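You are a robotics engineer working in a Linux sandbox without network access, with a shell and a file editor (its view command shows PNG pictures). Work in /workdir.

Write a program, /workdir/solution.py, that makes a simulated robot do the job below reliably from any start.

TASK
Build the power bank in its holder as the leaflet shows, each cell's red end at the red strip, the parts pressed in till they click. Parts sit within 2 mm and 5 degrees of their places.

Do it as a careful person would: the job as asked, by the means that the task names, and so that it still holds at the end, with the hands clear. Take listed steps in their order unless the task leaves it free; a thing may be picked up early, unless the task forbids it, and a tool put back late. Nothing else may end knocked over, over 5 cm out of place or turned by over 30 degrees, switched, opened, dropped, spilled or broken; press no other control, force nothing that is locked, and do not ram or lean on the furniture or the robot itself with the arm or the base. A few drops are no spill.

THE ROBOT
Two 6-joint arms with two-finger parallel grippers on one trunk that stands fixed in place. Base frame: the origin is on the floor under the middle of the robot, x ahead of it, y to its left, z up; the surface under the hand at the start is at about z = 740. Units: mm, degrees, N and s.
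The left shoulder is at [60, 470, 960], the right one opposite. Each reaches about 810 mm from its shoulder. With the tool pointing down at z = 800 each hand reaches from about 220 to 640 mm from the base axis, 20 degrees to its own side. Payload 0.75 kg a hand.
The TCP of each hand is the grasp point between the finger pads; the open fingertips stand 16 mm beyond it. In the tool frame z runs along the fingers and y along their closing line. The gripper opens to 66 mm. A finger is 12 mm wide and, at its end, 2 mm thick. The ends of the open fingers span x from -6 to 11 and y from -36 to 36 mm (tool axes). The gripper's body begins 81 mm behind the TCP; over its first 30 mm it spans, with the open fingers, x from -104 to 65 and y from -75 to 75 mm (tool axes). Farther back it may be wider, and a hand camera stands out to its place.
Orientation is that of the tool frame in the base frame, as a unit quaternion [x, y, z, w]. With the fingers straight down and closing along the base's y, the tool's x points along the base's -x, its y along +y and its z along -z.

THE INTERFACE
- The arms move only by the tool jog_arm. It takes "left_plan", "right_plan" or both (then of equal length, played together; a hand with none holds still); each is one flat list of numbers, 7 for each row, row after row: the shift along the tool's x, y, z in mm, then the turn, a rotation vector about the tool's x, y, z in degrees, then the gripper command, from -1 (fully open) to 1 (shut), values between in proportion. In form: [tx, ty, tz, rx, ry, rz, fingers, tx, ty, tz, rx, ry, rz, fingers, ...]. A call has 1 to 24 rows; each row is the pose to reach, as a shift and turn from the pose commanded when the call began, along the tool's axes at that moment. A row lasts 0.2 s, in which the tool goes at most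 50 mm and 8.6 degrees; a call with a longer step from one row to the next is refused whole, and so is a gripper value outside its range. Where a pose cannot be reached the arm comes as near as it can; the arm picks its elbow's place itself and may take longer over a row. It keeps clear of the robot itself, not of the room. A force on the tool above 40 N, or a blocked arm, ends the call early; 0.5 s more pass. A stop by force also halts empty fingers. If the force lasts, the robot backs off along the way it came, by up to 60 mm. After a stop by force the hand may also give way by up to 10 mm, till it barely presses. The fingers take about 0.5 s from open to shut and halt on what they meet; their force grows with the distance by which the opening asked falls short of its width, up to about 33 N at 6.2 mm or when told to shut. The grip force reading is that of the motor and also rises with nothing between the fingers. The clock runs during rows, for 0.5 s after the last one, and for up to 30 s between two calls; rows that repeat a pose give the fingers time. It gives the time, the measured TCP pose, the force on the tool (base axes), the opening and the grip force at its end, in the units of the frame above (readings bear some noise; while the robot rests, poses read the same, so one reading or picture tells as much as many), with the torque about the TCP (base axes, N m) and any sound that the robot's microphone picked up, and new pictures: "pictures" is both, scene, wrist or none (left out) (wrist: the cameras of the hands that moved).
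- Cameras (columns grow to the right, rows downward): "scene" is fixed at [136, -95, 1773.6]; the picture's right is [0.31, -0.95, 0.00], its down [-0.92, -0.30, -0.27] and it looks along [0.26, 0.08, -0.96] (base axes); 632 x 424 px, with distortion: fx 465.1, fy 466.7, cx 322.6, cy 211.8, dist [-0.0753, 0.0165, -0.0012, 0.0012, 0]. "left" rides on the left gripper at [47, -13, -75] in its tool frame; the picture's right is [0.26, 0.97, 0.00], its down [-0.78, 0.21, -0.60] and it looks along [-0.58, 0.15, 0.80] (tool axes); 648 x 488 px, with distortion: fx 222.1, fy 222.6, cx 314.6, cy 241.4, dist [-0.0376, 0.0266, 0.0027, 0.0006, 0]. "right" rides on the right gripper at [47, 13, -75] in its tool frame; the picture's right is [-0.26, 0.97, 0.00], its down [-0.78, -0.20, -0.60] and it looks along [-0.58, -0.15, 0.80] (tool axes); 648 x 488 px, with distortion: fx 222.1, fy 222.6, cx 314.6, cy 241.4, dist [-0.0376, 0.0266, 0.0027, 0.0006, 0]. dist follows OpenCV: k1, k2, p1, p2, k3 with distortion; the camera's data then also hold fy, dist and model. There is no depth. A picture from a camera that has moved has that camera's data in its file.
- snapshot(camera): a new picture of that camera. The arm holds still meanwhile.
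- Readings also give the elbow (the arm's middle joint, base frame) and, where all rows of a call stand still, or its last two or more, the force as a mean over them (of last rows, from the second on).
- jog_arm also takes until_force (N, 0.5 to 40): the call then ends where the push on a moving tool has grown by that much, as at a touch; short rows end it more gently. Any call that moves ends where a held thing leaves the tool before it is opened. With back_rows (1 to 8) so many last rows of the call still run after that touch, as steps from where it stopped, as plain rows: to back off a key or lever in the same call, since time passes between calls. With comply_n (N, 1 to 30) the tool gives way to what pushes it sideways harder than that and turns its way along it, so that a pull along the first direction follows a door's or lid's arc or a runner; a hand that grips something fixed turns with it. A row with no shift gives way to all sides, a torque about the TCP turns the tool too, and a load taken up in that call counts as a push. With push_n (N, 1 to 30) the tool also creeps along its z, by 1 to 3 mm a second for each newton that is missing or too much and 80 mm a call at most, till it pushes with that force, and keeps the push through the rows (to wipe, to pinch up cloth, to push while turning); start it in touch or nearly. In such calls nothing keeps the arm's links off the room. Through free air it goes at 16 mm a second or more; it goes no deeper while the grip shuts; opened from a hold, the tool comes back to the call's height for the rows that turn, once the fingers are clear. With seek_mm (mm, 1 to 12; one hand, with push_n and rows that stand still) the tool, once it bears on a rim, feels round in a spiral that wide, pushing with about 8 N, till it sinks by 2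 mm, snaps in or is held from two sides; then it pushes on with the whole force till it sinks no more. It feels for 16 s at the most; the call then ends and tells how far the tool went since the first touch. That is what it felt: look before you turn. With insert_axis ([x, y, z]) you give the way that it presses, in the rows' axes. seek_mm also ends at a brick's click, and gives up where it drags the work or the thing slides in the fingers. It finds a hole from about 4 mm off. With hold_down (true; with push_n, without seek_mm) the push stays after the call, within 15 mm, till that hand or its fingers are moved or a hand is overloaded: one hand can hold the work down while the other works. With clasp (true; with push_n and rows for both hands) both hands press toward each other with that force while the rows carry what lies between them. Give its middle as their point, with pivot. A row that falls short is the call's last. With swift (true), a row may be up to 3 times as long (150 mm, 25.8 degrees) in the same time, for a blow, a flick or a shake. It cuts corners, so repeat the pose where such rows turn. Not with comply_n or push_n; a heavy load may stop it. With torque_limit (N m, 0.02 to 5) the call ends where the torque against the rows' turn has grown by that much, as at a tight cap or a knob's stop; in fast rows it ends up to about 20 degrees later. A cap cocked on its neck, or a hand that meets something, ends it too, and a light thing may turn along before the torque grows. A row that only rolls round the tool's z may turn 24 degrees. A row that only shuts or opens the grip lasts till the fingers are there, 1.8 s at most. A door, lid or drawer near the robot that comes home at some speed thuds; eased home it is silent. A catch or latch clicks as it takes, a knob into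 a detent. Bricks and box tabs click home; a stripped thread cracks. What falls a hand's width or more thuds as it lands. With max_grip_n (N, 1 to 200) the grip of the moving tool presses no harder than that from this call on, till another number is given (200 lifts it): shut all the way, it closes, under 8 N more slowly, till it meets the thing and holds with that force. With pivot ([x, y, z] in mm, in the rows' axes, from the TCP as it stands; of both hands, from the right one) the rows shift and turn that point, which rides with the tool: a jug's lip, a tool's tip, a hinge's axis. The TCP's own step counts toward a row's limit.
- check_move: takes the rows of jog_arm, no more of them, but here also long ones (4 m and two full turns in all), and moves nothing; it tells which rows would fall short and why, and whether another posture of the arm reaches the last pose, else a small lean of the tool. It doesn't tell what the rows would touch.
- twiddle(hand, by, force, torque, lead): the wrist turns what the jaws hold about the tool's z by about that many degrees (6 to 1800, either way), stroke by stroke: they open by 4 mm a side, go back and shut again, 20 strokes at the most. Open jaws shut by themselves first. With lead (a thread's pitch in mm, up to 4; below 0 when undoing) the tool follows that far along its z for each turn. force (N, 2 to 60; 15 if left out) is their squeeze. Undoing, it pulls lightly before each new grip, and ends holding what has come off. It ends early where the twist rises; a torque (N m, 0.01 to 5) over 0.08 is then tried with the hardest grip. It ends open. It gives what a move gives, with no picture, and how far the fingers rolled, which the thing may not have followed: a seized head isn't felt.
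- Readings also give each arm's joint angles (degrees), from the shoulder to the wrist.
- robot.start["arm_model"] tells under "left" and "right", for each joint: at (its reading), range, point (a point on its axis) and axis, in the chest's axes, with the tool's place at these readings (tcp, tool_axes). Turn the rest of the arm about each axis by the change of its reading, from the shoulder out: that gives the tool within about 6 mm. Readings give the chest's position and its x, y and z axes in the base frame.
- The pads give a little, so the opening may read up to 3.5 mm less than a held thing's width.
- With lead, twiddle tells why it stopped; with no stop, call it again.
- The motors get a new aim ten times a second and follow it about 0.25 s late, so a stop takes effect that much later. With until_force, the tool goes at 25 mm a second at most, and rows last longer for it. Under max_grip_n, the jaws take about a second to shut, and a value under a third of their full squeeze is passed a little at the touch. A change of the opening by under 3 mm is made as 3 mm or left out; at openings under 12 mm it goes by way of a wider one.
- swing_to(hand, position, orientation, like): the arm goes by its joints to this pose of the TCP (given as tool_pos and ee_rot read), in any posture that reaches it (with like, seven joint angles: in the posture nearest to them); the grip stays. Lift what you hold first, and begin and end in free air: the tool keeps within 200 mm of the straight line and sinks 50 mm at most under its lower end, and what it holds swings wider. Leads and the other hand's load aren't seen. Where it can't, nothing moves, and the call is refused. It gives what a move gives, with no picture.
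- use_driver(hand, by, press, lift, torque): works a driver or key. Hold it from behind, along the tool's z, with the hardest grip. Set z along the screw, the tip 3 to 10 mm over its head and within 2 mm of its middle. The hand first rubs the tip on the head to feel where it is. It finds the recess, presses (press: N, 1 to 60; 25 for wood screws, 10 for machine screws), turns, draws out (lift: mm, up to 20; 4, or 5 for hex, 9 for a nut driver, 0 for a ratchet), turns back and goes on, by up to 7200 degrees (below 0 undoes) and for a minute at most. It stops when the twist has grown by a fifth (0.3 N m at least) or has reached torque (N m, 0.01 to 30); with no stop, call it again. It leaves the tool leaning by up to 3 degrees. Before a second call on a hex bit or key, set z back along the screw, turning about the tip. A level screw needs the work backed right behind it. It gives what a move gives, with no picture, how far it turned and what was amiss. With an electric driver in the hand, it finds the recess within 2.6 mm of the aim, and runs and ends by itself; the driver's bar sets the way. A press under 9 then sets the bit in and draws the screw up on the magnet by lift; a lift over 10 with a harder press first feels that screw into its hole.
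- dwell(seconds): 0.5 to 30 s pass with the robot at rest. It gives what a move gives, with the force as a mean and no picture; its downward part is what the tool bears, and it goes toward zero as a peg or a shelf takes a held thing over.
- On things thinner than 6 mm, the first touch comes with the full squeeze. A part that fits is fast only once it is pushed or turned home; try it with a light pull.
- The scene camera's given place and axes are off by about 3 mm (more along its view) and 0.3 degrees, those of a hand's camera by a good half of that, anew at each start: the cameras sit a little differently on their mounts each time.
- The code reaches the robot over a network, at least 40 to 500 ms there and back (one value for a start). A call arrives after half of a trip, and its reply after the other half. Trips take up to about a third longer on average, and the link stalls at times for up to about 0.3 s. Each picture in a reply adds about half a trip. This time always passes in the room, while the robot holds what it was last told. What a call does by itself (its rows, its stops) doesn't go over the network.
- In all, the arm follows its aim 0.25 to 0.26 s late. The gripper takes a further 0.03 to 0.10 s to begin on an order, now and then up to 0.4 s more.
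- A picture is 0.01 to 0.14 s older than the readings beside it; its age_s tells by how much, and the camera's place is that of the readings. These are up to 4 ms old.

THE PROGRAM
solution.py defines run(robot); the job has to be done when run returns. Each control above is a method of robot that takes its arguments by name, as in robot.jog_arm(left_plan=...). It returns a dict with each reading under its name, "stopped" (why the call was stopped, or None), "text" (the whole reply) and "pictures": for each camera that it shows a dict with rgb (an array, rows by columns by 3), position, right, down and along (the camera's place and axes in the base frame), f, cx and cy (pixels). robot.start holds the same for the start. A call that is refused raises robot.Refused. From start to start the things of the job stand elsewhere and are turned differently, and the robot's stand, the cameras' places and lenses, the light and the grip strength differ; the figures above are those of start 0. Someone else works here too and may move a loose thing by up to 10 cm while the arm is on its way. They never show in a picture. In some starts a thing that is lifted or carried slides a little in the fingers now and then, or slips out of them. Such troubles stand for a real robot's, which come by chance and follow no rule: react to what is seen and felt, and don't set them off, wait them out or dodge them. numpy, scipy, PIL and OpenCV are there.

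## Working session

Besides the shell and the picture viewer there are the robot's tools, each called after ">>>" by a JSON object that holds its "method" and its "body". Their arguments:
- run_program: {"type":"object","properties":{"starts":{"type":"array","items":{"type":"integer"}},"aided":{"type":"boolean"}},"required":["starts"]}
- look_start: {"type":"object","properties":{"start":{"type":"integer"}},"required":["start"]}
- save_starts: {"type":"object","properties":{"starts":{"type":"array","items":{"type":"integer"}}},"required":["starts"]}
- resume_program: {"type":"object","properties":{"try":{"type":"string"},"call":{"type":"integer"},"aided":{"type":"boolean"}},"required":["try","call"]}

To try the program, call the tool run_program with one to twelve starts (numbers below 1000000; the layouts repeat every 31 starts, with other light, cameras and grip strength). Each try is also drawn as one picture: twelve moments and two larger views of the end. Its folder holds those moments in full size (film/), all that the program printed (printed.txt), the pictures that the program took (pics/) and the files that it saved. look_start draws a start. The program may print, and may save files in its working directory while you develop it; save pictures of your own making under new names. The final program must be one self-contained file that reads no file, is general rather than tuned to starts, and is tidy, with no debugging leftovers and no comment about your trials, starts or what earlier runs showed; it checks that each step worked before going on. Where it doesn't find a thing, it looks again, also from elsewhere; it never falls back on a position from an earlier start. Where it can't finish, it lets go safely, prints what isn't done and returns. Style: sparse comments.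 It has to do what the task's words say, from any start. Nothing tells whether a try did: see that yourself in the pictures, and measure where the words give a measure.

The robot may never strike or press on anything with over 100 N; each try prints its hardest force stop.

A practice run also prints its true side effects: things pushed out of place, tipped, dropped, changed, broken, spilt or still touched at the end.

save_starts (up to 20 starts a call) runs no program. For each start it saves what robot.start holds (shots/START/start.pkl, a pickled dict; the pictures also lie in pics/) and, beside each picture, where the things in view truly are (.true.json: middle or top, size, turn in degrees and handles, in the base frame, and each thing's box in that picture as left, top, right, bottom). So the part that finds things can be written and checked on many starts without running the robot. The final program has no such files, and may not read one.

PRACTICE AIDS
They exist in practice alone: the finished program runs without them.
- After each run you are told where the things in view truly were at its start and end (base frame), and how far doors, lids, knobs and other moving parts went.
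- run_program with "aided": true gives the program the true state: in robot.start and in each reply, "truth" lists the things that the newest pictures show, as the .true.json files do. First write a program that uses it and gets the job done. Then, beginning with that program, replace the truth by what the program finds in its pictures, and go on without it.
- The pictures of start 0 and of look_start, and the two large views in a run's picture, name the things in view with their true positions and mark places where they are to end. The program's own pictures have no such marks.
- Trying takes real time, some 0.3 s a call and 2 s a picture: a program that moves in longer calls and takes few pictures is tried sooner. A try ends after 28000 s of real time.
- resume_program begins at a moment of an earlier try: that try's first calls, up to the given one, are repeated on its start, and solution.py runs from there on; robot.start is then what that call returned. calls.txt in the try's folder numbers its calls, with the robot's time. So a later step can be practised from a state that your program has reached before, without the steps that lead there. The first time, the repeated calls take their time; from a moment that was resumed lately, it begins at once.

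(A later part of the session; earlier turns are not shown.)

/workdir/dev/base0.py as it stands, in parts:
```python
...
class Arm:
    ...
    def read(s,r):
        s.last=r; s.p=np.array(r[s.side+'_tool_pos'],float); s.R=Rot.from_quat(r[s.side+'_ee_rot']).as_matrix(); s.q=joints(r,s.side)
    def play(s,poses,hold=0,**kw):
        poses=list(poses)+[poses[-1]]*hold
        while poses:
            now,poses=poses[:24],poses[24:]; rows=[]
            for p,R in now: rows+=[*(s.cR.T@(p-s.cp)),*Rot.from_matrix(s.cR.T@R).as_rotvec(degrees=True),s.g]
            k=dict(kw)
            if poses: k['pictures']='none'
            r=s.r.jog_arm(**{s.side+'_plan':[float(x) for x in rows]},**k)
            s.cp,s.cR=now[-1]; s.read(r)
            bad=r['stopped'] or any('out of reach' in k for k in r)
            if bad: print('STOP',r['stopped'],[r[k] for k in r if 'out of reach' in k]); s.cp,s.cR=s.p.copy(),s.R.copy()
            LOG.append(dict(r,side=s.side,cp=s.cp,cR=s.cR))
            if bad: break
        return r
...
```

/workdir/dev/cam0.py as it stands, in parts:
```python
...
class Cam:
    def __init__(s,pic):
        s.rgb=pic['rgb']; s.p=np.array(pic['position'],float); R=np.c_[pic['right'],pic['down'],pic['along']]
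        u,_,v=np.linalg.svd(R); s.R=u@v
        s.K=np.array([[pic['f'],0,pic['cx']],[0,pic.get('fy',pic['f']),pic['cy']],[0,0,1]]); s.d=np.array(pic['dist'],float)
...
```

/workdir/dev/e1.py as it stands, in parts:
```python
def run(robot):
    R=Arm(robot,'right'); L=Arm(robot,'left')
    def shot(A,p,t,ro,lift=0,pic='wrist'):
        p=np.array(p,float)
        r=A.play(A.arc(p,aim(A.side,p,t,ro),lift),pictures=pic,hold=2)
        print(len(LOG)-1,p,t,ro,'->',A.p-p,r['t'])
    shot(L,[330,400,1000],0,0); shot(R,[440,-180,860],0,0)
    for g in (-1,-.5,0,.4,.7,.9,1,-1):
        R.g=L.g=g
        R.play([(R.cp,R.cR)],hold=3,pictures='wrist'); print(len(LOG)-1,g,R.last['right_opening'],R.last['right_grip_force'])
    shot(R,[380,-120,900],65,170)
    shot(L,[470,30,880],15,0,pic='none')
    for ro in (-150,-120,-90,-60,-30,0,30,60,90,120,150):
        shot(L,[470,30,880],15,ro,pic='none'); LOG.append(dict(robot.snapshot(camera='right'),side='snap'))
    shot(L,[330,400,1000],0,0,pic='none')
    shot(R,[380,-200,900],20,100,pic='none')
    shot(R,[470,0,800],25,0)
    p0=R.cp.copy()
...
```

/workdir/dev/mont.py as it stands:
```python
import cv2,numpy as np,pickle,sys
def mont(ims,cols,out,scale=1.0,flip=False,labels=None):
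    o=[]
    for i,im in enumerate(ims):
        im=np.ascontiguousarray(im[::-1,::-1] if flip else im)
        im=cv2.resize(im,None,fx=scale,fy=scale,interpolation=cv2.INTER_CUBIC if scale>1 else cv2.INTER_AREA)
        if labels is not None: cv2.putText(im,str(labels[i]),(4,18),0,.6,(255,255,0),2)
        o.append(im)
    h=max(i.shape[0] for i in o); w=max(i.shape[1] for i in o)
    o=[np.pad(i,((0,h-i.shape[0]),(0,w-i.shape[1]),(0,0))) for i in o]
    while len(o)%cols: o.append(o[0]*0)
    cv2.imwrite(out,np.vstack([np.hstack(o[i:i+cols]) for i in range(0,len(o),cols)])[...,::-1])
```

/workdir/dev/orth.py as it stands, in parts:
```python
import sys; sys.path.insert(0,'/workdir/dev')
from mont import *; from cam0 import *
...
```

View /workdir/v/a.png

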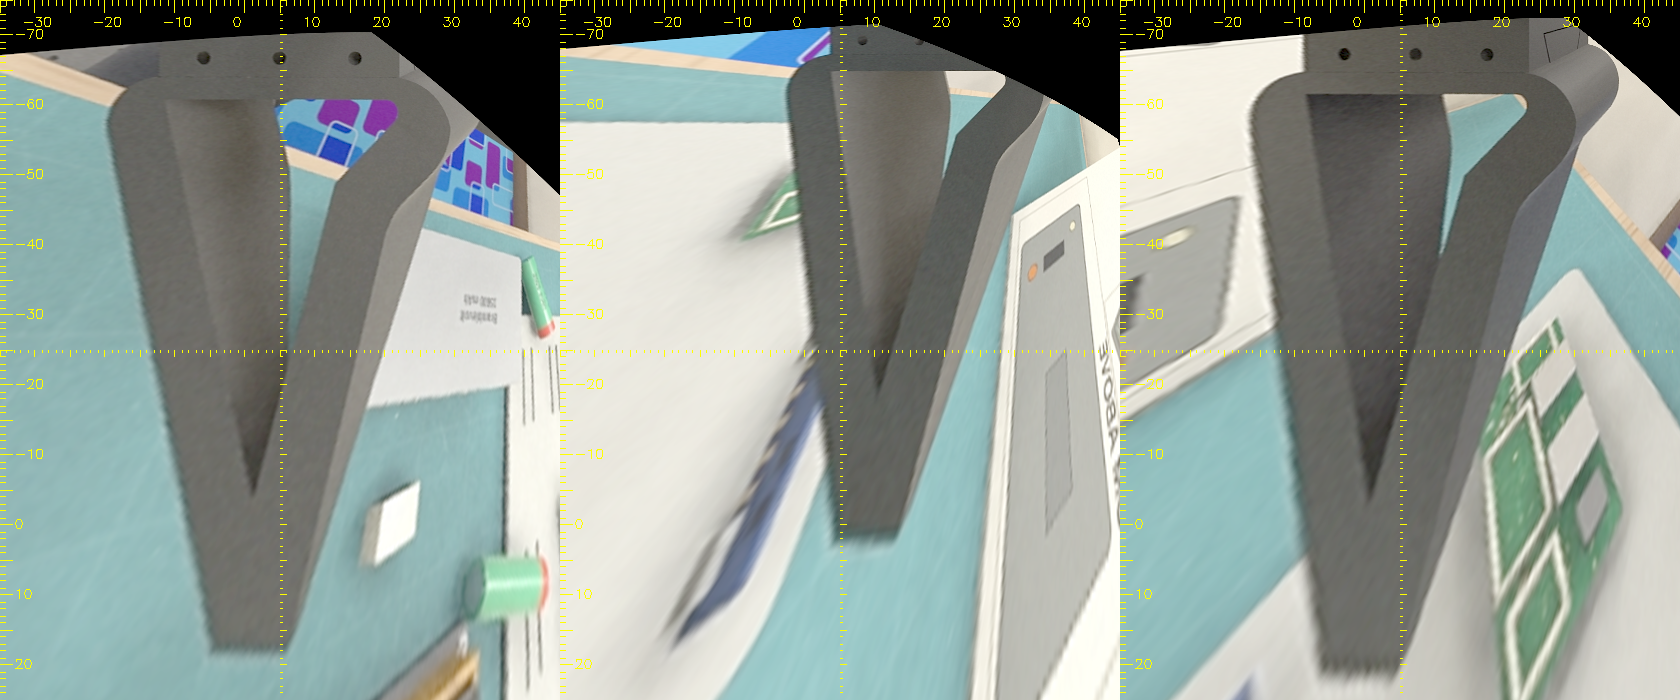

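```bash
mkdir -p /workdir/src; cd /workdir; cat > src/a_geom.py <<'E'
"""Builds the power bank in its holder with two soft arms, guided by the hand cameras."""
import itertools

import cv2
import numpy as np
from scipy.spatial import ConvexHull
from scipy.spatial.transform import Rotation

TABLE = 740.0
X, Y, Z = np.eye(3)


# ---------------------------------------------------------------- poses

def turn(vector):
    """Rotation matrix of a rotation vector in degrees."""
    return cv2.Rodrigues(np.radians(np.asarray(vector, float)))[0]


def turn_of(matrix):
    return Rotation.from_matrix(matrix[:3, :3]).as_rotvec(degrees=True)


def pose(position=(0, 0, 0), rotation=np.eye(3)):
    T = np.eye(4)
    T[:3, :3], T[:3, 3] = rotation, position
    return T


def flat(x, y, z, yaw):
    return pose((x, y, z), turn(Z * yaw))


def inv(T):
    return pose(-T[:3, :3].T @ T[:3, 3], T[:3, :3].T)


def apply(T, points):
    return np.asarray(points, float) @ T[:3, :3].T + T[:3, 3]


def turned(T, vector, about):
    R = turn(vector)
    return pose(about - R @ about, R) @ T


def shifted(T, shift):
    return pose(shift) @ T


def screw(twist):
    """Rigid motion of a twist (shift at the origin, turn in radians)."""
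    v, w = twist[:3], twist[3:]
    a = np.linalg.norm(w) + 1e-9
    wv = np.cross(w, v)
    shift = v + wv * 2 * (np.sin(a / 2) / a) ** 2 + np.cross(w, wv) * ((a - np.sin(a)) / a ** 3 if a > 1e-3 else 1 / 6)
    return pose(shift, cv2.Rodrigues(w)[0])


def norm(v):
    return np.linalg.norm(v, axis=-1)


def unit(v):
    return v / (norm(v)[..., None] + 1e-12)


def heading(v):
    return np.degrees(np.arctan2(v[1], v[0]))


def wrap(angle):
    return (angle + 180) % 360 - 180


def angle_between(a, b):
    return np.degrees(np.arccos(np.clip(unit(a) @ unit(b), -1, 1)))


def gap(A, B):
    """Distance and angle between two poses."""
    return norm(A[:3, 3] - B[:3, 3]), norm(turn_of(inv(A) @ B))


def blend(A, B, u):
    return pose(A[:3, 3] + u * (B[:3, 3] - A[:3, 3]), A[:3, :3] @ turn(u * turn_of(inv(A) @ B)))


# ---------------------------------------------------------------- shapes

class Solid:
    """A convex piece of a thing. Quiet pieces hide what is behind them but give no edges."""

    def __init__(self, points, colour, quiet=False):
        self.points, self.colour = np.asarray(points, float), np.array(colour, float)
        hull = ConvexHull(self.points)
        same = np.abs(hull.equations[:, None] - hull.equations).max(2) < 1e-5
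        first, face = np.unique(same.argmax(1), return_inverse=True)
        self.normals, self.offsets = hull.equations[first, :3], hull.equations[first, 3]
        self.edges = [] if quiet else [
            (*np.delete(hull.simplices[i], k), face[i], face[j])
            for i, row in enumerate(hull.neighbors) for k, j in enumerate(row) if i < j and face[i] != face[j]]


def prism(outline, z0, z1, colour, frame=np.eye(4), quiet=False):
    return Solid(apply(frame, [(x, y, z) for z in (z0, z1) for x, y in outline]), colour, quiet)


def box(x0, x1, y0, y1, z0, z1, colour, quiet=False):
    return prism([(x0, y0), (x1, y0), (x1, y1), (x0, y1)], z0, z1, colour, quiet=quiet)


def circle(x, y, radius, n=20):
    a = np.arange(n) * 2 * np.pi / n
    return np.c_[x + radius * np.cos(a), y + radius * np.sin(a)]


def rounded(half_x, half_y, radius):
    a = np.radians((np.arange(4)[:, None] * 90 + np.linspace(0, 90, 5)).ravel())
    sx, sy = np.repeat([1, -1, -1, 1], 5), np.repeat([1, 1, -1, -1], 5)
    return np.c_[sx * (half_x - radius) + radius * np.cos(a), sy * (half_y - radius) + radius * np.sin(a)]


def rim(x, y, half_x, half_y, wall, z0, z1, colour):
    """Four walls round an opening."""
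    a, b = half_x + wall, half_y + wall
    return [box(x + s * half_x, x + s * a, y - b, y + b, z0, z1, colour) for s in (-1, 1)] + \
           [box(x - half_x, x + half_x, y + s * half_y, y + s * b, z0, z1, colour) for s in (-1, 1)]


class Shape:
    def __init__(self, solids):
        self.solids = solids
        self.points = np.vstack([s.points for s in solids])
        self.first = np.cumsum([0] + [len(s.points) for s in solids])[:-1]
        self.low, self.high = self.points.min(0), self.points.max(0)
        self.middle = (self.low + self.high) / 2
        rows = []
        for k, s in enumerate(solids):
            for a, b, f, g in s.edges:
                n = int(norm(s.points[a] - s.points[b]) / 8) + 1
                rows += [(k, self.first[k] + a, self.first[k] + b, i / n, (i + 1) / n, *s.normals[f], *s.normals[g])
                         for i in range(n)]
        rows = np.array(rows).reshape(-1, 11)
        self.owner, self.ends = rows[:, 0].astype(int), rows[:, 1:3].astype(int)
        self.span, self.n1, self.n2 = rows[:, 3:5], rows[:, 5:8], rows[:, 8:]
        a, b = self.points[self.ends[:, 0]], self.points[self.ends[:, 1]]
        self.a, self.b = a + (b - a) * self.span[:, :1], a + (b - a) * self.span[:, 1:]
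        self.sharp = (self.n1 * self.n2).sum(1) < 0.85


class Body:
    """A shape at a pose. Only fitted bodies give edges to a fit."""

    def __init__(self, shape, T, fitted=True):
        self.shape, self.T, self.fitted = shape, T, fitted
        self.support = self.seen = 0

    @property
    def middle(self):
        return apply(self.T, self.shape.middle)
E
cat > src/c_vision.py <<'E'


# ---------------------------------------------------------------- fitting shapes to pictures

CHROMA = np.array([[.58, .58, .58], [1.4, -1.4, 0], [.8, .8, -1.6]], np.float32)


class View:
    def __init__(self, picture, T=None):
        self.rgb = np.ascontiguousarray(picture['rgb'])
        u, _, v = np.linalg.svd(np.c_[picture['right'], picture['down'], picture['along']])
        self.read = pose(picture['position'], u @ v)
        self.T = self.read if T is None else T
        self.f = np.array([picture['f'], picture.get('fy', picture['f'])])
        self.centre = np.array([picture['cx'], picture['cy']])
        self.dist = np.array(picture.get('dist', np.zeros(5)), float)
        self.size = np.array(self.rgb.shape[1::-1])
        self.colours = cv2.transform(cv2.GaussianBlur(self.rgb.astype(np.float32), (0, 0), 0.6), CHROMA)

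    def pixels(self, n):
        x, y = n[..., 0], n[..., 1]
        r = np.minimum(x * x + y * y, 9)
        k1, k2, p1, p2, k3 = self.dist
        g = 1 + r * (k1 + r * (k2 + r * k3))
        bent = np.stack([x * g + 2 * p1 * x * y + p2 * (r + 2 * x * x), y * g + p1 * (r + 2 * y * y) + 2 * p2 * x * y], -1)
        return bent * self.f + self.centre

    def project(self, points):
        c = apply(inv(self.T), points)
        return self.pixels(c[..., :2] / np.maximum(c[..., 2:], 1e-3))

    def inside(self, pixels, margin=3):
        return ((pixels > margin) & (pixels < self.size - 1 - margin)).all(-1)

    def on_level(self, pixels, z):
        K = np.array([[self.f[0], 0, self.centre[0]], [0, self.f[1], self.centre[1]], [0, 0, 1]])
        n = cv2.undistortPoints(np.asarray(pixels, float).reshape(-1, 1, 2), K, self.dist)[:, 0]
        d = np.c_[n, np.ones(len(n))] @ self.T[:3, :3].T
        return self.T[:3, 3] + d * ((z - self.T[2, 3]) / np.minimum(d[:, 2], -1e-6))[:, None]

    def cast(self, bodies, n):
        """Depth, body, solid and expected colour along rays given in normalised picture coordinates."""
        depth, hit = np.full(len(n), 1e5), np.full((len(n), 2), -1)
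        colour = np.tile(np.array(MAT, float), (len(n), 1))
        x, y = n.T.copy()
        for b, body in enumerate(bodies):
            shape, M = body.shape, inv(body.T) @ self.T
            c = apply(inv(M), shape.points)
            p = c[:, :2] / np.maximum(c[:, 2:], 1e-3)
            low, high = np.minimum.reduceat(p, shape.first), np.maximum.reduceat(p, shape.first)
            near = np.flatnonzero(((n >= low.min(0)) & (n <= high.max(0))).all(1))
            if not len(near) or c[:, 2].max() < 1:
                continue
            rays, xs, ys = np.c_[n[near], np.ones(len(near))] @ M[:3, :3].T, x[near], y[near]
            for k, solid in enumerate(shape.solids):
                i = np.flatnonzero((xs >= low[k, 0]) & (xs <= high[k, 0]) & (ys >= low[k, 1]) & (ys <= high[k, 1]))
                if not len(i):
                    continue
                slope = rays[i] @ solid.normals.T + 1e-12
                t = -(solid.normals @ M[:3, 3] + solid.offsets) / slope
                entry = np.where(slope < 0, t, -1e9)
                face, t0 = entry.argmax(1), entry.max(1)
                ok = (t0 > 0) & (t0 < np.where(slope > 0, t, 1e9).min(1)) & (t0 < depth[near[i]])
                i = near[i[ok]]
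                depth[i], hit[i] = t0[ok], (b, k)
                colour[i] = solid.colour * (0.68 + 0.32 * np.clip(solid.normals[face[ok]] @ body.T[2, :3], -0.5, 1))[:, None]
        return depth, hit, colour

    def edge_points(self, bodies, limit):
        """Visible points on the edges of the fitted bodies."""
        found = []
        for b, body in enumerate(bodies):
            if not body.fitted:
                continue
            s, M = body.shape, inv(self.T) @ body.T
            eye = inv(M)[:3, 3] - s.a
            f1, f2 = (eye * s.n1).sum(1) > 0, (eye * s.n2).sum(1) > 0
            A, B = apply(M, s.a), apply(M, s.b)
            e = np.flatnonzero(((f1 != f2) | (f1 & s.sharp)) & (A[:, 2] > 12) & (B[:, 2] > 12))
            pa, pb = A[e, :2] / A[e, 2:], B[e, :2] / B[e, 2:]
            keep = self.inside(self.pixels((pa + pb) / 2), -10)
            e, along = e[keep], (pb - pa)[keep]
            total = np.r_[0, np.cumsum(norm(along) * self.f[0])]
            step = max(1.5, total[-1] / limit)
            at = np.arange(step / 2, total[-1], step)
            i = np.searchsorted(total, at) - 1
            u, e = (at - total[i]) / (total[i + 1] - total[i]), e[i]
            found.append(np.c_[A[e] + (B[e] - A[e]) * u[:, None], unit(along[i])[:, ::-1] * (-1, 1),
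                               np.full(len(e), b), s.owner[e], e, u, np.full(len(e), step)])
        found = np.vstack(found)
        c, normal, own = found[:, :3], found[:, 3:5], found[:, 5:7]
        n = c[:, :2] / c[:, 2:]
        rays = n + np.array([-0.3, 0.3, -2.5, 2.5])[:, None, None] * normal / self.f[0]
        depth, hit, colour = (a.reshape(4, len(n), a.size // max(1, 4 * len(n))) for a in self.cast(bodies, rays.reshape(-1, 2)))
        front = depth[..., 0] < c[:, 2] - 2.5
        step = (colour[1] - colour[0]) @ CHROMA.T if len(n) else np.zeros((0, 3))
        keep = self.inside(self.pixels(n))
        if len(n):
            keep &= (hit[:2] == own).all(2).any(0) & ~(front & (hit[..., 0] != own[:, 0])).any(0) & (norm(step) > 14)
        return dict(c=c[keep], n=n[keep], normal=normal[keep], step=step[keep], body=own[keep, 0].astype(int),
                    edge=found[keep, 7].astype(int), u=found[keep, 8], length=found[keep, 9])

    def crossings(self, e, reach):
        """For each edge point, the likeliest places of its colour step along the normal, and their quality."""
        pitch = 0.5 if reach < 10 else 1.0
        k = np.arange(-reach - 2 * pitch, reach + 2.5 * pitch, pitch)
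        tangent = e['normal'][:, None, ::-1] * (-1, 1)
        profile = 0
        for side in (-0.8, 0.8):
            at = self.pixels(e['n'][:, None] + (k[:, None] * e['normal'][:, None] + side * tangent) / self.f[0])
            profile = profile + cv2.remap(self.colours, at.astype(np.float32), None, cv2.INTER_CUBIC,
                                          borderMode=cv2.BORDER_REPLICATE) / 2
        slope = (profile[:, 2:] - profile[:, :-2]) / (2 * pitch)
        g = (slope * unit(e['step'])[:, None]).sum(2)
        left, mid, right = g[:, :-2], g[:, 1:-1], g[:, 2:]
        cosine = mid / (norm(slope[:, 1:-1]) + 1)
        strength = np.maximum(mid, 0) / (0.06 * norm(e['step'])[:, None] + 1.5)
        quality = np.where((mid >= left) & (mid > right), np.maximum(cosine, 0) ** 4 * strength ** 2 / (1 + strength ** 2), 0)
        place = k[2:-2] + pitch * 0.5 * (left - right) / np.minimum(left - 2 * mid + right, -1e-6)
        best = np.argsort(-quality, axis=1)[:, :2 if reach < 5 else 4]
        return np.clip(np.take_along_axis(place, best, 1), -99, 99), np.take_along_axis(quality, best, 1)


def freedom(movers, about, shifts, turns):
    """How far views or bodies may move together: one standard deviation along and round each vector."""
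    shifts, turns = (np.eye(3) * v if np.ndim(v) < 2 else np.reshape(v, (-1, 3)) for v in (shifts, turns))
    rows = [np.r_[v, 0, 0, 0] for v in shifts if norm(v)]
    rows += [np.r_[np.cross(about, w), w] for w in np.radians(turns) if norm(w)]
    return movers, np.array(rows).T


def settle(J, place, quality, weight, theta, delta, widths):
    """Robust least squares for each row of delta, with the matches weighted anew at each width."""
    outer = (J[:, :, None] * J[:, None]).reshape(len(J), -1)
    for width in widths:
        w = quality * np.exp(-0.5 * ((place - (delta @ J.T)[..., None]) / width) ** 2)
        total = w.sum(2)
        gain = weight / (total + 0.15) / max(width, 0.8) ** 2
        H = ((gain * total) @ outer).reshape(len(delta), len(theta), -1) + np.eye(len(theta))
        delta = np.linalg.solve(H, ((gain * (w * place).sum(2)) @ J - theta)[..., None])[..., 0]
    score = np.log1p(total / 0.15) @ weight - 0.5 * ((theta + delta) ** 2).sum(1)
    best = score.argmax()
    return delta[best], H[best], score[best]


class Fit:
    """Moves views and bodies within their freedoms till the bodies' edges lie on those in the pictures."""

    def __init__(self, scenes, freedoms, reaches=(16, 6, 3), limit=700):
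        count = sum(basis.shape[1] for _, basis in freedoms)
        self.maps, column = {}, 0
        for movers, basis in freedoms:
            for mover in movers:
                self.maps.setdefault(mover, np.zeros((6, count)))[:, column:column + basis.shape[1]] = basis
            column += basis.shape[1]
        start = {mover: mover.T for mover in self.maps}
        self.theta, self.H, self.score = np.zeros(count), np.eye(count), 0
        for body in (b for _, bodies in scenes for b in bodies):
            body.support = body.seen = 0
        for reach in reaches:
            self.matches = [m for view, bodies in scenes if (m := self.match(view, bodies, reach, limit))]
            if not self.matches:
                return
            J, place, quality, weight = (np.concatenate([m[key] for m in self.matches])
                                         for key in ('J', 'place', 'quality', 'weight'))
            if reach > 8:
                i = np.arange(0, len(J), len(J) // 350 + 1)
                data = J[i], place[i], quality[i], weight[i] * len(J) / len(i), self.theta
                delta, _, _ = settle(*data, self.guesses(*data, reach), np.linspace(reach / 5, 1.2, 7))
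            else:
                delta, self.H, self.score = settle(J, place, quality, weight, self.theta, np.zeros((1, count)),
                                                   np.linspace(reach / 3, reach / 5, 5))
            self.theta = self.theta + delta
            for mover, M in self.maps.items():
                mover.T = screw(M @ self.theta) @ start[mover]
        for m in self.matches:
            m['miss'] = m['place'] - (m['J'] @ delta)[:, None]
            m['good'] = (m['quality'] * (np.abs(m['miss']) < 1.2)).max(1) > 0.25
            for b, body in enumerate(m['bodies']):
                body.seen += m['length'][m['body'] == b].sum()
                body.support += m['length'][(m['body'] == b) & m['good']].sum()

    def match(self, view, bodies, reach, limit):
        e = view.edge_points(bodies, limit)
        if not len(e['c']):
            return None
        e['place'], e['quality'] = view.crossings(e, reach)
        pull = np.c_[e['normal'], -(e['normal'] * e['n']).sum(1)] * view.f[0] / e['c'][:, 2:] @ view.T[:3, :3].T
        rate = np.c_[pull, np.cross(apply(view.T, e['c']), pull)]
        still = np.zeros((6, len(self.theta)))
        e['J'] = np.zeros((len(rate), len(self.theta)))
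        for b, body in enumerate(bodies):
            e['J'][e['body'] == b] = rate[e['body'] == b] @ (self.maps.get(body, still) - self.maps.get(view, still))
        e['weight'] = np.minimum(e['length'], 6) / 4 * np.minimum(norm(e['step']) / 70, 1)
        return dict(e, view=view, bodies=bodies, pull=pull)

    @staticmethod
    def guesses(J, place, quality, weight, theta, reach):
        draws = np.random.default_rng(0).normal(size=(2500, len(theta))) * np.linspace(0, 1.3, 2500)[:, None] ** 0.3
        k = np.arange(-reach - 6, reach + 7)
        table = (quality[:, None] * np.exp(-0.5 * ((place[:, None] - k[:, None]) / (reach / 6)) ** 2)).sum(2)
        bins = np.clip(np.rint(draws @ J.T).astype(int) - k[0], 0, len(k) - 1)
        score = np.log1p(table / 0.15)[np.arange(len(J)), bins] @ weight - 0.5 * ((theta + draws) ** 2).sum(1)
        return draws[np.r_[0, np.argsort(-score)[:24]]]

    def doubt(self, mover, point, other=None):
        """Covariance of the shift at a point and of the turn in degrees, of one mover against another."""
        M = self.maps.get(mover, 0) - self.maps.get(other, 0)
        M = np.r_[M[:3] + np.cross(M[3:].T, point).T, np.degrees(M[3:])]
        return M @ np.linalg.solve(self.H, M.T)


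def share(body):
    """The part of a body's visible edges that the last fit found."""
    return body.support / (body.seen + 10)
E
cat > dev/models_p.py <<'E'
MAT, TRAY_GREY, BLACK, AMBER = (75, 135, 135), (190, 188, 178), (72, 70, 70), (200, 140, 60)
FINGER=(42,42,40)
class P(dict):
    __getattr__=dict.__getitem__
HP=P(px=49,py=110,pr=6,pz=5,sx=43,sy=104,sr=3.3,ox=42.5,oy=96.5,oz=16,wx=39.5,wy=92.5,wz=22,wl=46,ex=39,ey=92,er=5,ez=26,ix=36,iy=89,lx=37.3,ly=90.3,lz=28,fz=18,
     cx=24,cy=75.7,cl=3.5,cw=.8,dl=3.5,dw=.8,dx=32,dt=1.2,dz=27,gy=-49.5,gi=1.6,go=3.4,gx=30.3,gz=28,by=-71,bx=33.4,bw=15.4,bt=1.5,bz=20,bl=15,e0=79)
def holder(p):
    s=[prism(rounded(p.px,p.py,p.pr),0,p.pz,(80,78,80)),box(-p.ox,p.ox,-p.oy,p.oy,p.pz,p.oz,AMBER)]
    for a in (-1,1):
        s+=[box(-p.wx,p.wx,a*p.wy,a*p.oy,p.oz,p.wz,AMBER),box(a*p.ix,a*p.lx,-p.iy+2,p.iy-2,p.ez,p.lz,BLACK),box(-p.ix+2,p.ix-2,a*p.iy,a*p.ly,p.ez,p.lz,BLACK)]
        o=rounded(p.ex,p.ey,p.er)
        s+=[prism([q for q in o if a*q[0]>p.ix+.01]+[(a*p.ix,b*(p.ey-.4)) for b in (-1,1)],p.fz,p.ez,BLACK),
            prism([(b*p.ix,a*y) for b in (-1,1) for y in (p.iy,p.ey-.4)]+[(b*(p.ex-p.er),a*p.ey) for b in (-1,1)],p.fz,p.ez,BLACK)]
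        s+=[box(-p.ix,p.ix,p.gy+a*p.gi,p.gy+a*p.go,p.fz,p.gz,BLACK),box(a*p.gx,a*p.ix,p.gy-p.gi,p.gy+p.gi,p.fz,p.gz,BLACK)]
        s+=[box(a*p.bx,a*(p.bx+p.bt),p.by-p.bw-p.bt,p.by+p.bw+p.bt,p.fz,p.bz,BLACK)]
        for b in (-1,1):
            s+=[prism(circle(a*p.sx,b*p.sy,p.sr),p.pz,p.pz+.1,(215,215,210)),box(a*p.wx,a*p.ox,b*p.wl,b*p.oy,p.oz,p.wz,AMBER)]
            s+=[box(a*p.bl,a*p.bx,p.by+b*p.bw,p.by+b*(p.bw+p.bt),p.fz,p.bz,BLACK)]
    s+=[prism(rounded(p.ex,p.ey,p.er),p.oz,p.fz,BLACK),box(-p.gx,p.gx,p.gy-p.gi,p.gy+p.gi,p.fz,p.fz+.1,(15,15,15))]
    for i in range(6):
        y=p.cy-22*i
        s+=[box(p.cx-p.cl,p.cx+p.cl,y-p.cw,y+p.cw,p.fz,p.fz+.05,(200,70,65)),box(p.cx-p.cw,p.cx+p.cw,y-p.cl,y+p.cl,p.fz,p.fz+.06,(200,70,65)),
            box(-p.cx-p.dw,-p.cx+p.dw,y-p.dl,y+p.dl,p.fz,p.fz+.05,(200,200,190)),box(-p.dx,p.dx,y+11-p.dt,y+11+p.dt,p.fz,p.dz,BLACK)]
    return Shape(s)
FP=P(x0=-2.3,x1=7.7,t0=2,b=-21.9,f=18.6,s=5.7,t1=17,t2=30)
def finger(p,side):
    def sec(z,x0,x1,y0,y1): return [(x,side*y,z) for x in (x0,x1) for y in (y0,y1)]
    tip,mid,knee=sec(16,p.x0,p.x1,0,p.t0),sec(-38,p.b,p.f,p.s,p.s+p.t1),sec(-49,-27,27,6.8,6.8+p.t2)
    return Shape([Solid(tip+mid,FINGER),Solid(mid+knee+sec(-58,-27,27,7.6,7.6+p.t2),FINGER,True),Solid(sec(-58,-19,19,7.6,40)+sec(-85,-19,19,9,40),FINGER,True)])
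E
cat > dev/dbg.py <<'E'
import sys,pickle,time; sys.path.insert(0,'/workdir/dev')
from mont import mont
import numpy as np, cv2
np.set_printoptions(precision=2,suppress=True,linewidth=200)
def overlay(view,bodies,scale=2,crop=None,gam=.7,m=None):
    im=(255*(view.rgb/255.)**gam).astype(np.uint8)
    im=cv2.resize(im,None,fx=scale,fy=scale,interpolation=cv2.INTER_CUBIC)
    if m is None: m=view.edge_points(bodies,3000); good=np.ones(len(m['n']),bool)
    else: good=m['good']
    px=(view.pixels(m['n'])+.5)*scale-.5
    for p,g in zip(px,good): cv2.circle(im,tuple(int(round(v*16)) for v in p),8,(255,255,0) if g else (255,0,255),-1,cv2.LINE_8,4)
    if crop is not None:
        c,w,h=crop; c=view.project(c)*scale; x=int(np.clip(c[0]-w/2,0,im.shape[1]-w)); y=int(np.clip(c[1]-h/2,0,im.shape[0]-h)); im=im[y:y+h,x:x+w]
    return im
def paramfit(build,p,keys,fits,pick,prior=2.0):
    """one Gauss-Newton step on shape parameters with the fits' freedoms eliminated; build(p)->list of shapes, pick(body)->index or None"""
    base=build(p); D=[]
    for k in keys:
        q=type(p)(p); q[k]+=1e-3; D.append([(a.points-b.points)/1e-3 for a,b in zip(build(q),base)])
    H=np.eye(len(keys))/prior**2; g=np.zeros(len(keys))
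    for fit in fits:
        Js,Ks,r,w=[],[],[],[]
        for m in fit.matches:
            K=np.zeros((len(m['J']),len(keys)))
            for b,body in enumerate(m['bodies']):
                j=pick(body)
                if j is None: continue
                i=m['body']==b; s=body.shape; e=m['edge'][i]; u=(s.span[e,0]+(s.span[e,1]-s.span[e,0])*m['u'][i])[:,None]
                for k in range(len(keys)):
                    d=D[k][j][s.ends[e,0]]*(1-u)+D[k][j][s.ends[e,1]]*u
                    K[i,k]=((d@body.T[:3,:3].T)*m['pull'][i]).sum(1)
            ww=m['quality']*np.exp(-.5*(m['miss']/1.0)**2); t=ww.sum(1)
            Js.append(m['J']);Ks.append(K);r.append((ww*m['miss']).sum(1)/(t+1e-9));w.append(m['weight']*t/(t+.15))
        if not Js: continue
        J,K,r,w=map(np.concatenate,(Js,Ks,r,w))
        A=(J.T*w)@J+np.eye(J.shape[1]); B=(J.T*w)@K
        H+=(K.T*w)@K-B.T@np.linalg.solve(A,B); g+=(K.T*w)@r-B.T@np.linalg.solve(A,(J.T*w)@r-fit.theta)
    d=np.linalg.solve(H,g)
    for k,v in zip(keys,d): p[k]=float(p[k]+v)
    return dict(zip(keys,np.sqrt(np.diag(np.linalg.inv(H)))))
def show(p,sd=None): print(','.join(f'{k}={v:.2f}'+(f'[{sd[k]:.1f}]' if sd and sd.get(k,0)>.1 else '') for k,v in p.items()))
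E
cat > dev/pre.py <<'E'
for f in ('src/a_geom.py','dev/models_p.py','src/c_vision.py','dev/dbg.py'): exec(compile(open('/workdir/'+f).read(),f,'exec'))
E
cat > /tmp/f1.py <<'E'
exec(open('/workdir/dev/pre.py').read())
log=pickle.load(open('runs/007_start4/log.pkl','rb')); log6=pickle.load(open('runs/006_start4/log.pkl','rb'))
MOUNT={'left':pose((47.08,-12.48,-75.46),turn((-31.173,-23.963,72.406))),'right':pose((46.97,12.46,-76.13),turn((-25.712,-33.354,100.766)))}
for it in range(5):
    sh=[finger(FP,s) for s in (-1,1)]; fits=[]
    for side,recs in (('right',[log[i] for i in (2,3,4,5,6,7)]+[log6[i] for i in (1,15,21,54)]),('left',[log6[i] for i in (58,60,65,68,81)])):
        sc=[]
        for r in recs:
            w=r[side+'_opening']; w=66 if w>65 else w
            sc.append((View(r['pictures'][side],MOUNT[side]),[Body(f,pose((0,s*w/2,0))) for f,s in zip(sh,(-1,1))]))
        t=time.time(); f=Fit(sc,[freedom([v for v,_ in sc],MOUNT[side][:3,3],2.5,.25)],(16,6,3,3)); fits.append(f)
        print(side,sc[0][0].T[:3,3],turn_of(sc[0][0].T@inv(MOUNT[side])),[round(share(b),2) for v,bs in sc for b in bs][:10],time.time()-t)
    sd=paramfit(lambda p:[finger(p,s) for s in (-1,1)],FP,['x0','t0','b','f','s','t1'],fits,lambda b:sh.index(b.shape)); show(FP,sd)
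mont([overlay(m['view'],m['bodies'],1.5,m=m) for m in (fits[0].matches[0],fits[0].matches[4])],2,'v/a.png')
E
python3 /tmp/f1.py
```

```text
right [ 45.32  10.01 -74.64] [0.01 0.82 0.17] [np.float64(0.94), np.float64(0.83), np.float64(0.91), np.float64(0.88), np.float64(0.95), np.float64(0.9), np.float64(0.95), np.float64(0.76), np.float64(0.9), np.float64(0.74)] 0.24291276931762695
left [ 46.5  -13.08 -77.75] [-0.39  0.5  -0.22] [np.float64(0.92), np.float64(0.79), np.float64(0.86), np.float64(0.77), np.float64(0.79), np.float64(0.8), np.float64(0.73), np.float64(0.94), np.float64(0.92), np.float64(0.62)] 0.1229243278503418
x0=-2.18[0.1],x1=7.70,t0=1.94[0.2],b=-21.71[0.3],f=18.64[0.2],s=5.47,t1=19.64[0.3],t2=30.00
right [ 46.09   9.78 -73.07] [-0.02  0.14  0.05] [np.float64(0.94), np.float64(0.85), np.float64(0.91), np.float64(0.86), np.float64(0.94), np.float64(0.94), np.float64(0.93), np.float64(0.92), np.float64(0.92), np.float64(0.86)] 0.2389991283416748
left [ 47.35 -12.63 -76.47] [-0.3  -0.13 -0.02] [np.float64(0.89), np.float64(0.78), np.float64(0.83), np.float64(0.78), np.float64(0.76), np.float64(0.79), np.float64(0.68), np.float64(0.92), np.float64(0.87), np.float64(0.64)] 0.1268160343170166
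x0=-2.17[0.1],x1=7.70,t0=1.94[0.2],b=-21.63[0.2],f=18.57[0.2],s=5.43,t1=20.03[0.2],t2=30.00
right [ 46.13   9.8  -72.96] [-0.    0.09  0.06] [np.float64(0.93), np.float64(0.85), np.float64(0.91), np.float64(0.85), np.float64(0.93), np.float64(0.94), np.float64(0.93), np.float64(0.92), np.float64(0.93), np.float64(0.85)] 0.2327439785003662
left [ 47.4  -12.55 -76.43] [-0.27 -0.16  0.01] [np.float64(0.88), np.float64(0.78), np.float64(0.83), np.float64(0.78), np.float64(0.76), np.float64(0.8), np.float64(0.66), np.float64(0.92), np.float64(0.86), np.float64(0.64)] 0.1288449764251709
x0=-2.18[0.1],x1=7.70,t0=1.94[0.2],b=-21.69[0.3],f=18.52[0.2],s=5.44,t1=20.10[0.2],t2=30.00
right [ 46.09   9.81 -72.93] [0.   0.11 0.06] [np.float64(0.93), np.float64(0.86), np.float64(0.92), np.float64(0.85), np.float64(0.93), np.float64(0.93), np.float64(0.93), np.float64(0.92), np.float64(0.92), np.float64(0.85)] 0.2248985767364502
left [ 47.36 -12.54 -76.43] [-0.27 -0.14  0.01] [np.float64(0.89), np.float64(0.78), np.float64(0.84), np.float64(0.78), np.float64(0.76), np.float64(0.8), np.float64(0.67), np.float64(0.92), np.float64(0.87), np.float64(0.64)] 0.13455963134765625
x0=-2.19[0.1],x1=7.70,t0=1.94[0.2],b=-21.71[0.3],f=18.52[0.2],s=5.44,t1=20.11[0.2],t2=30.00
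right [ 46.08   9.81 -72.92] [0.   0.11 0.06] [np.float64(0.94), np.float64(0.86), np.float64(0.92), np.float64(0.86), np.float64(0.93), np.float64(0.93), np.float64(0.93), np.float64(0.92), np.float64(0.92), np.float64(0.85)] 0.21804285049438477
left [ 47.35 -12.55 -76.41] [-0.27 -0.14  0.01] [np.float64(0.88), np.float64(0.78), np.float64(0.83), np.float64(0.79), np.float64(0.75), np.float64(0.8), np.float64(0.66), np.float64(0.92), np.float64(0.87), np.float64(0.64)] 0.1189584732055664
x0=-2.21[0.1],x1=7.70,t0=1.90[0.2],b=-21.75[0.2],f=18.48[0.2],s=5.45,t1=20.13[0.2],t2=30.00
```

View /workdir/v/a.png

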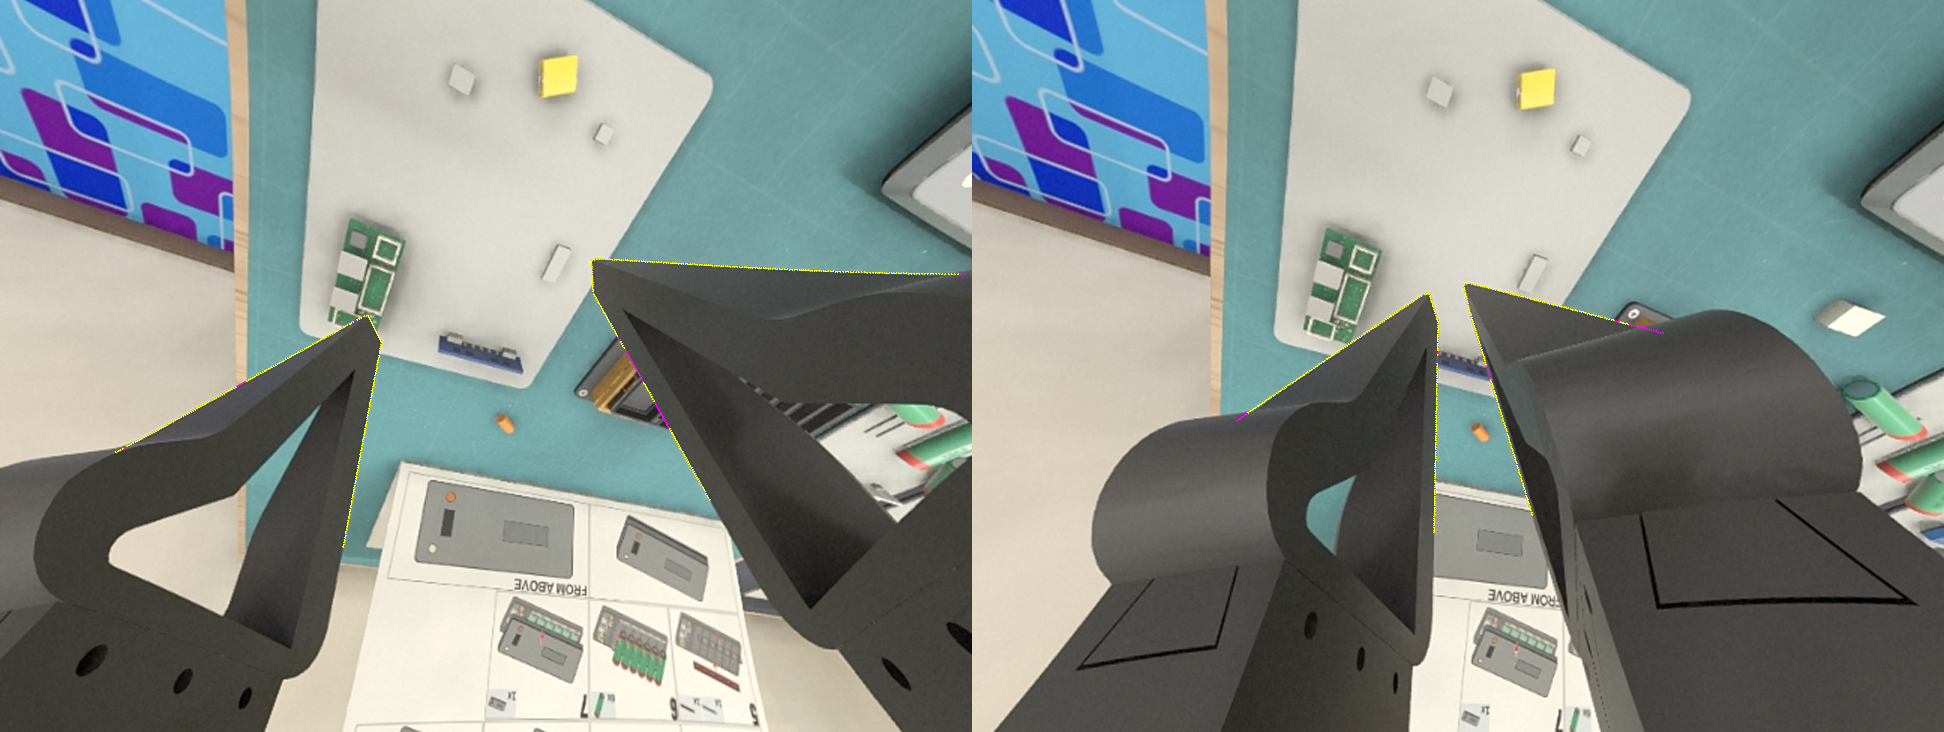

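```bash
cd /workdir; ls -la . dev src runs; wc -l dev/*.py src/*.py
```

```text
.:
total 48
drwxr-xr-x  9 agent agent 4096 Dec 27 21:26 .
drwxr-xr-x 22 root  root  4096 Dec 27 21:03 ..
drwxr-xr-x  2 agent agent 4096 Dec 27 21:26 dev
drwxr-xr-x  2 agent agent 4096 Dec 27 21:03 pics
drwxr-xr-x  7 agent agent 4096 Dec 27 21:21 runs
drwxr-xr-x 36 agent agent 4096 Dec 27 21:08 shots
-rw-r--r--  1 agent agent 5001 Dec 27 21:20 solution.py
drwxr-xr-x  2 agent agent 4096 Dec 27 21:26 src
drwxr-xr-x  3 agent agent 4096 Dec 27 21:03 start0
drwxr-xr-x  2 agent agent 4096 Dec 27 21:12 v

dev:
total 40
drwxr-xr-x 2 agent agent 4096 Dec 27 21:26 .
drwxr-xr-x 9 agent agent 4096 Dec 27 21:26 ..
-rw-r--r-- 1 agent agent 3413 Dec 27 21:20 base0.py
-rw-r--r-- 1 agent agent 1180 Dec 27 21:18 cam0.py
-rw-r--r-- 1 agent agent 2437 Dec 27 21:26 dbg.py
-rw-r--r-- 1 agent agent 1588 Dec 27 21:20 e1.py
-rw-r--r-- 1 agent agent 2367 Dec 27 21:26 models_p.py
-rw-r--r-- 1 agent agent  685 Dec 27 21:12 mont.py
-rw-r--r-- 1 agent agent  805 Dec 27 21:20 orth.py
-rw-r--r-- 1 agent agent  128 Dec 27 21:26 pre.py

runs:
total 28
drwxr-xr-x 7 agent agent 4096 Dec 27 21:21 .
drwxr-xr-x 9 agent agent 4096 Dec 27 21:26 ..
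drwxr-xr-x 3 agent agent 4096 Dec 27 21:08 003_start4
drwxr-xr-x 4 agent agent 4096 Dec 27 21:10 004_start4
drwxr-xr-x 4 agent agent 4096 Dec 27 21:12 005_start4
drwxr-xr-x 4 agent agent 4096 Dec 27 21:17 006_start4
drwxr-xr-x 4 agent agent 4096 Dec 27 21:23 007_start4

src:
total 28
drwxr-xr-x 2 agent agent  4096 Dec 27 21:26 .
drwxr-xr-x 9 agent agent  4096 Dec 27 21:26 ..
-rw-r--r-- 1 agent agent  5264 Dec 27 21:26 a_geom.py
-rw-r--r-- 1 agent agent 12107 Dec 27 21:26 c_vision.py
   60 dev/base0.py
   20 dev/cam0.py
   41 dev/dbg.py
   31 dev/e1.py
   29 dev/models_p.py
   12 dev/mont.py
   13 dev/orth.py
    1 dev/pre.py
  161 src/a_geom.py
  215 src/c_vision.py
  583 total
```

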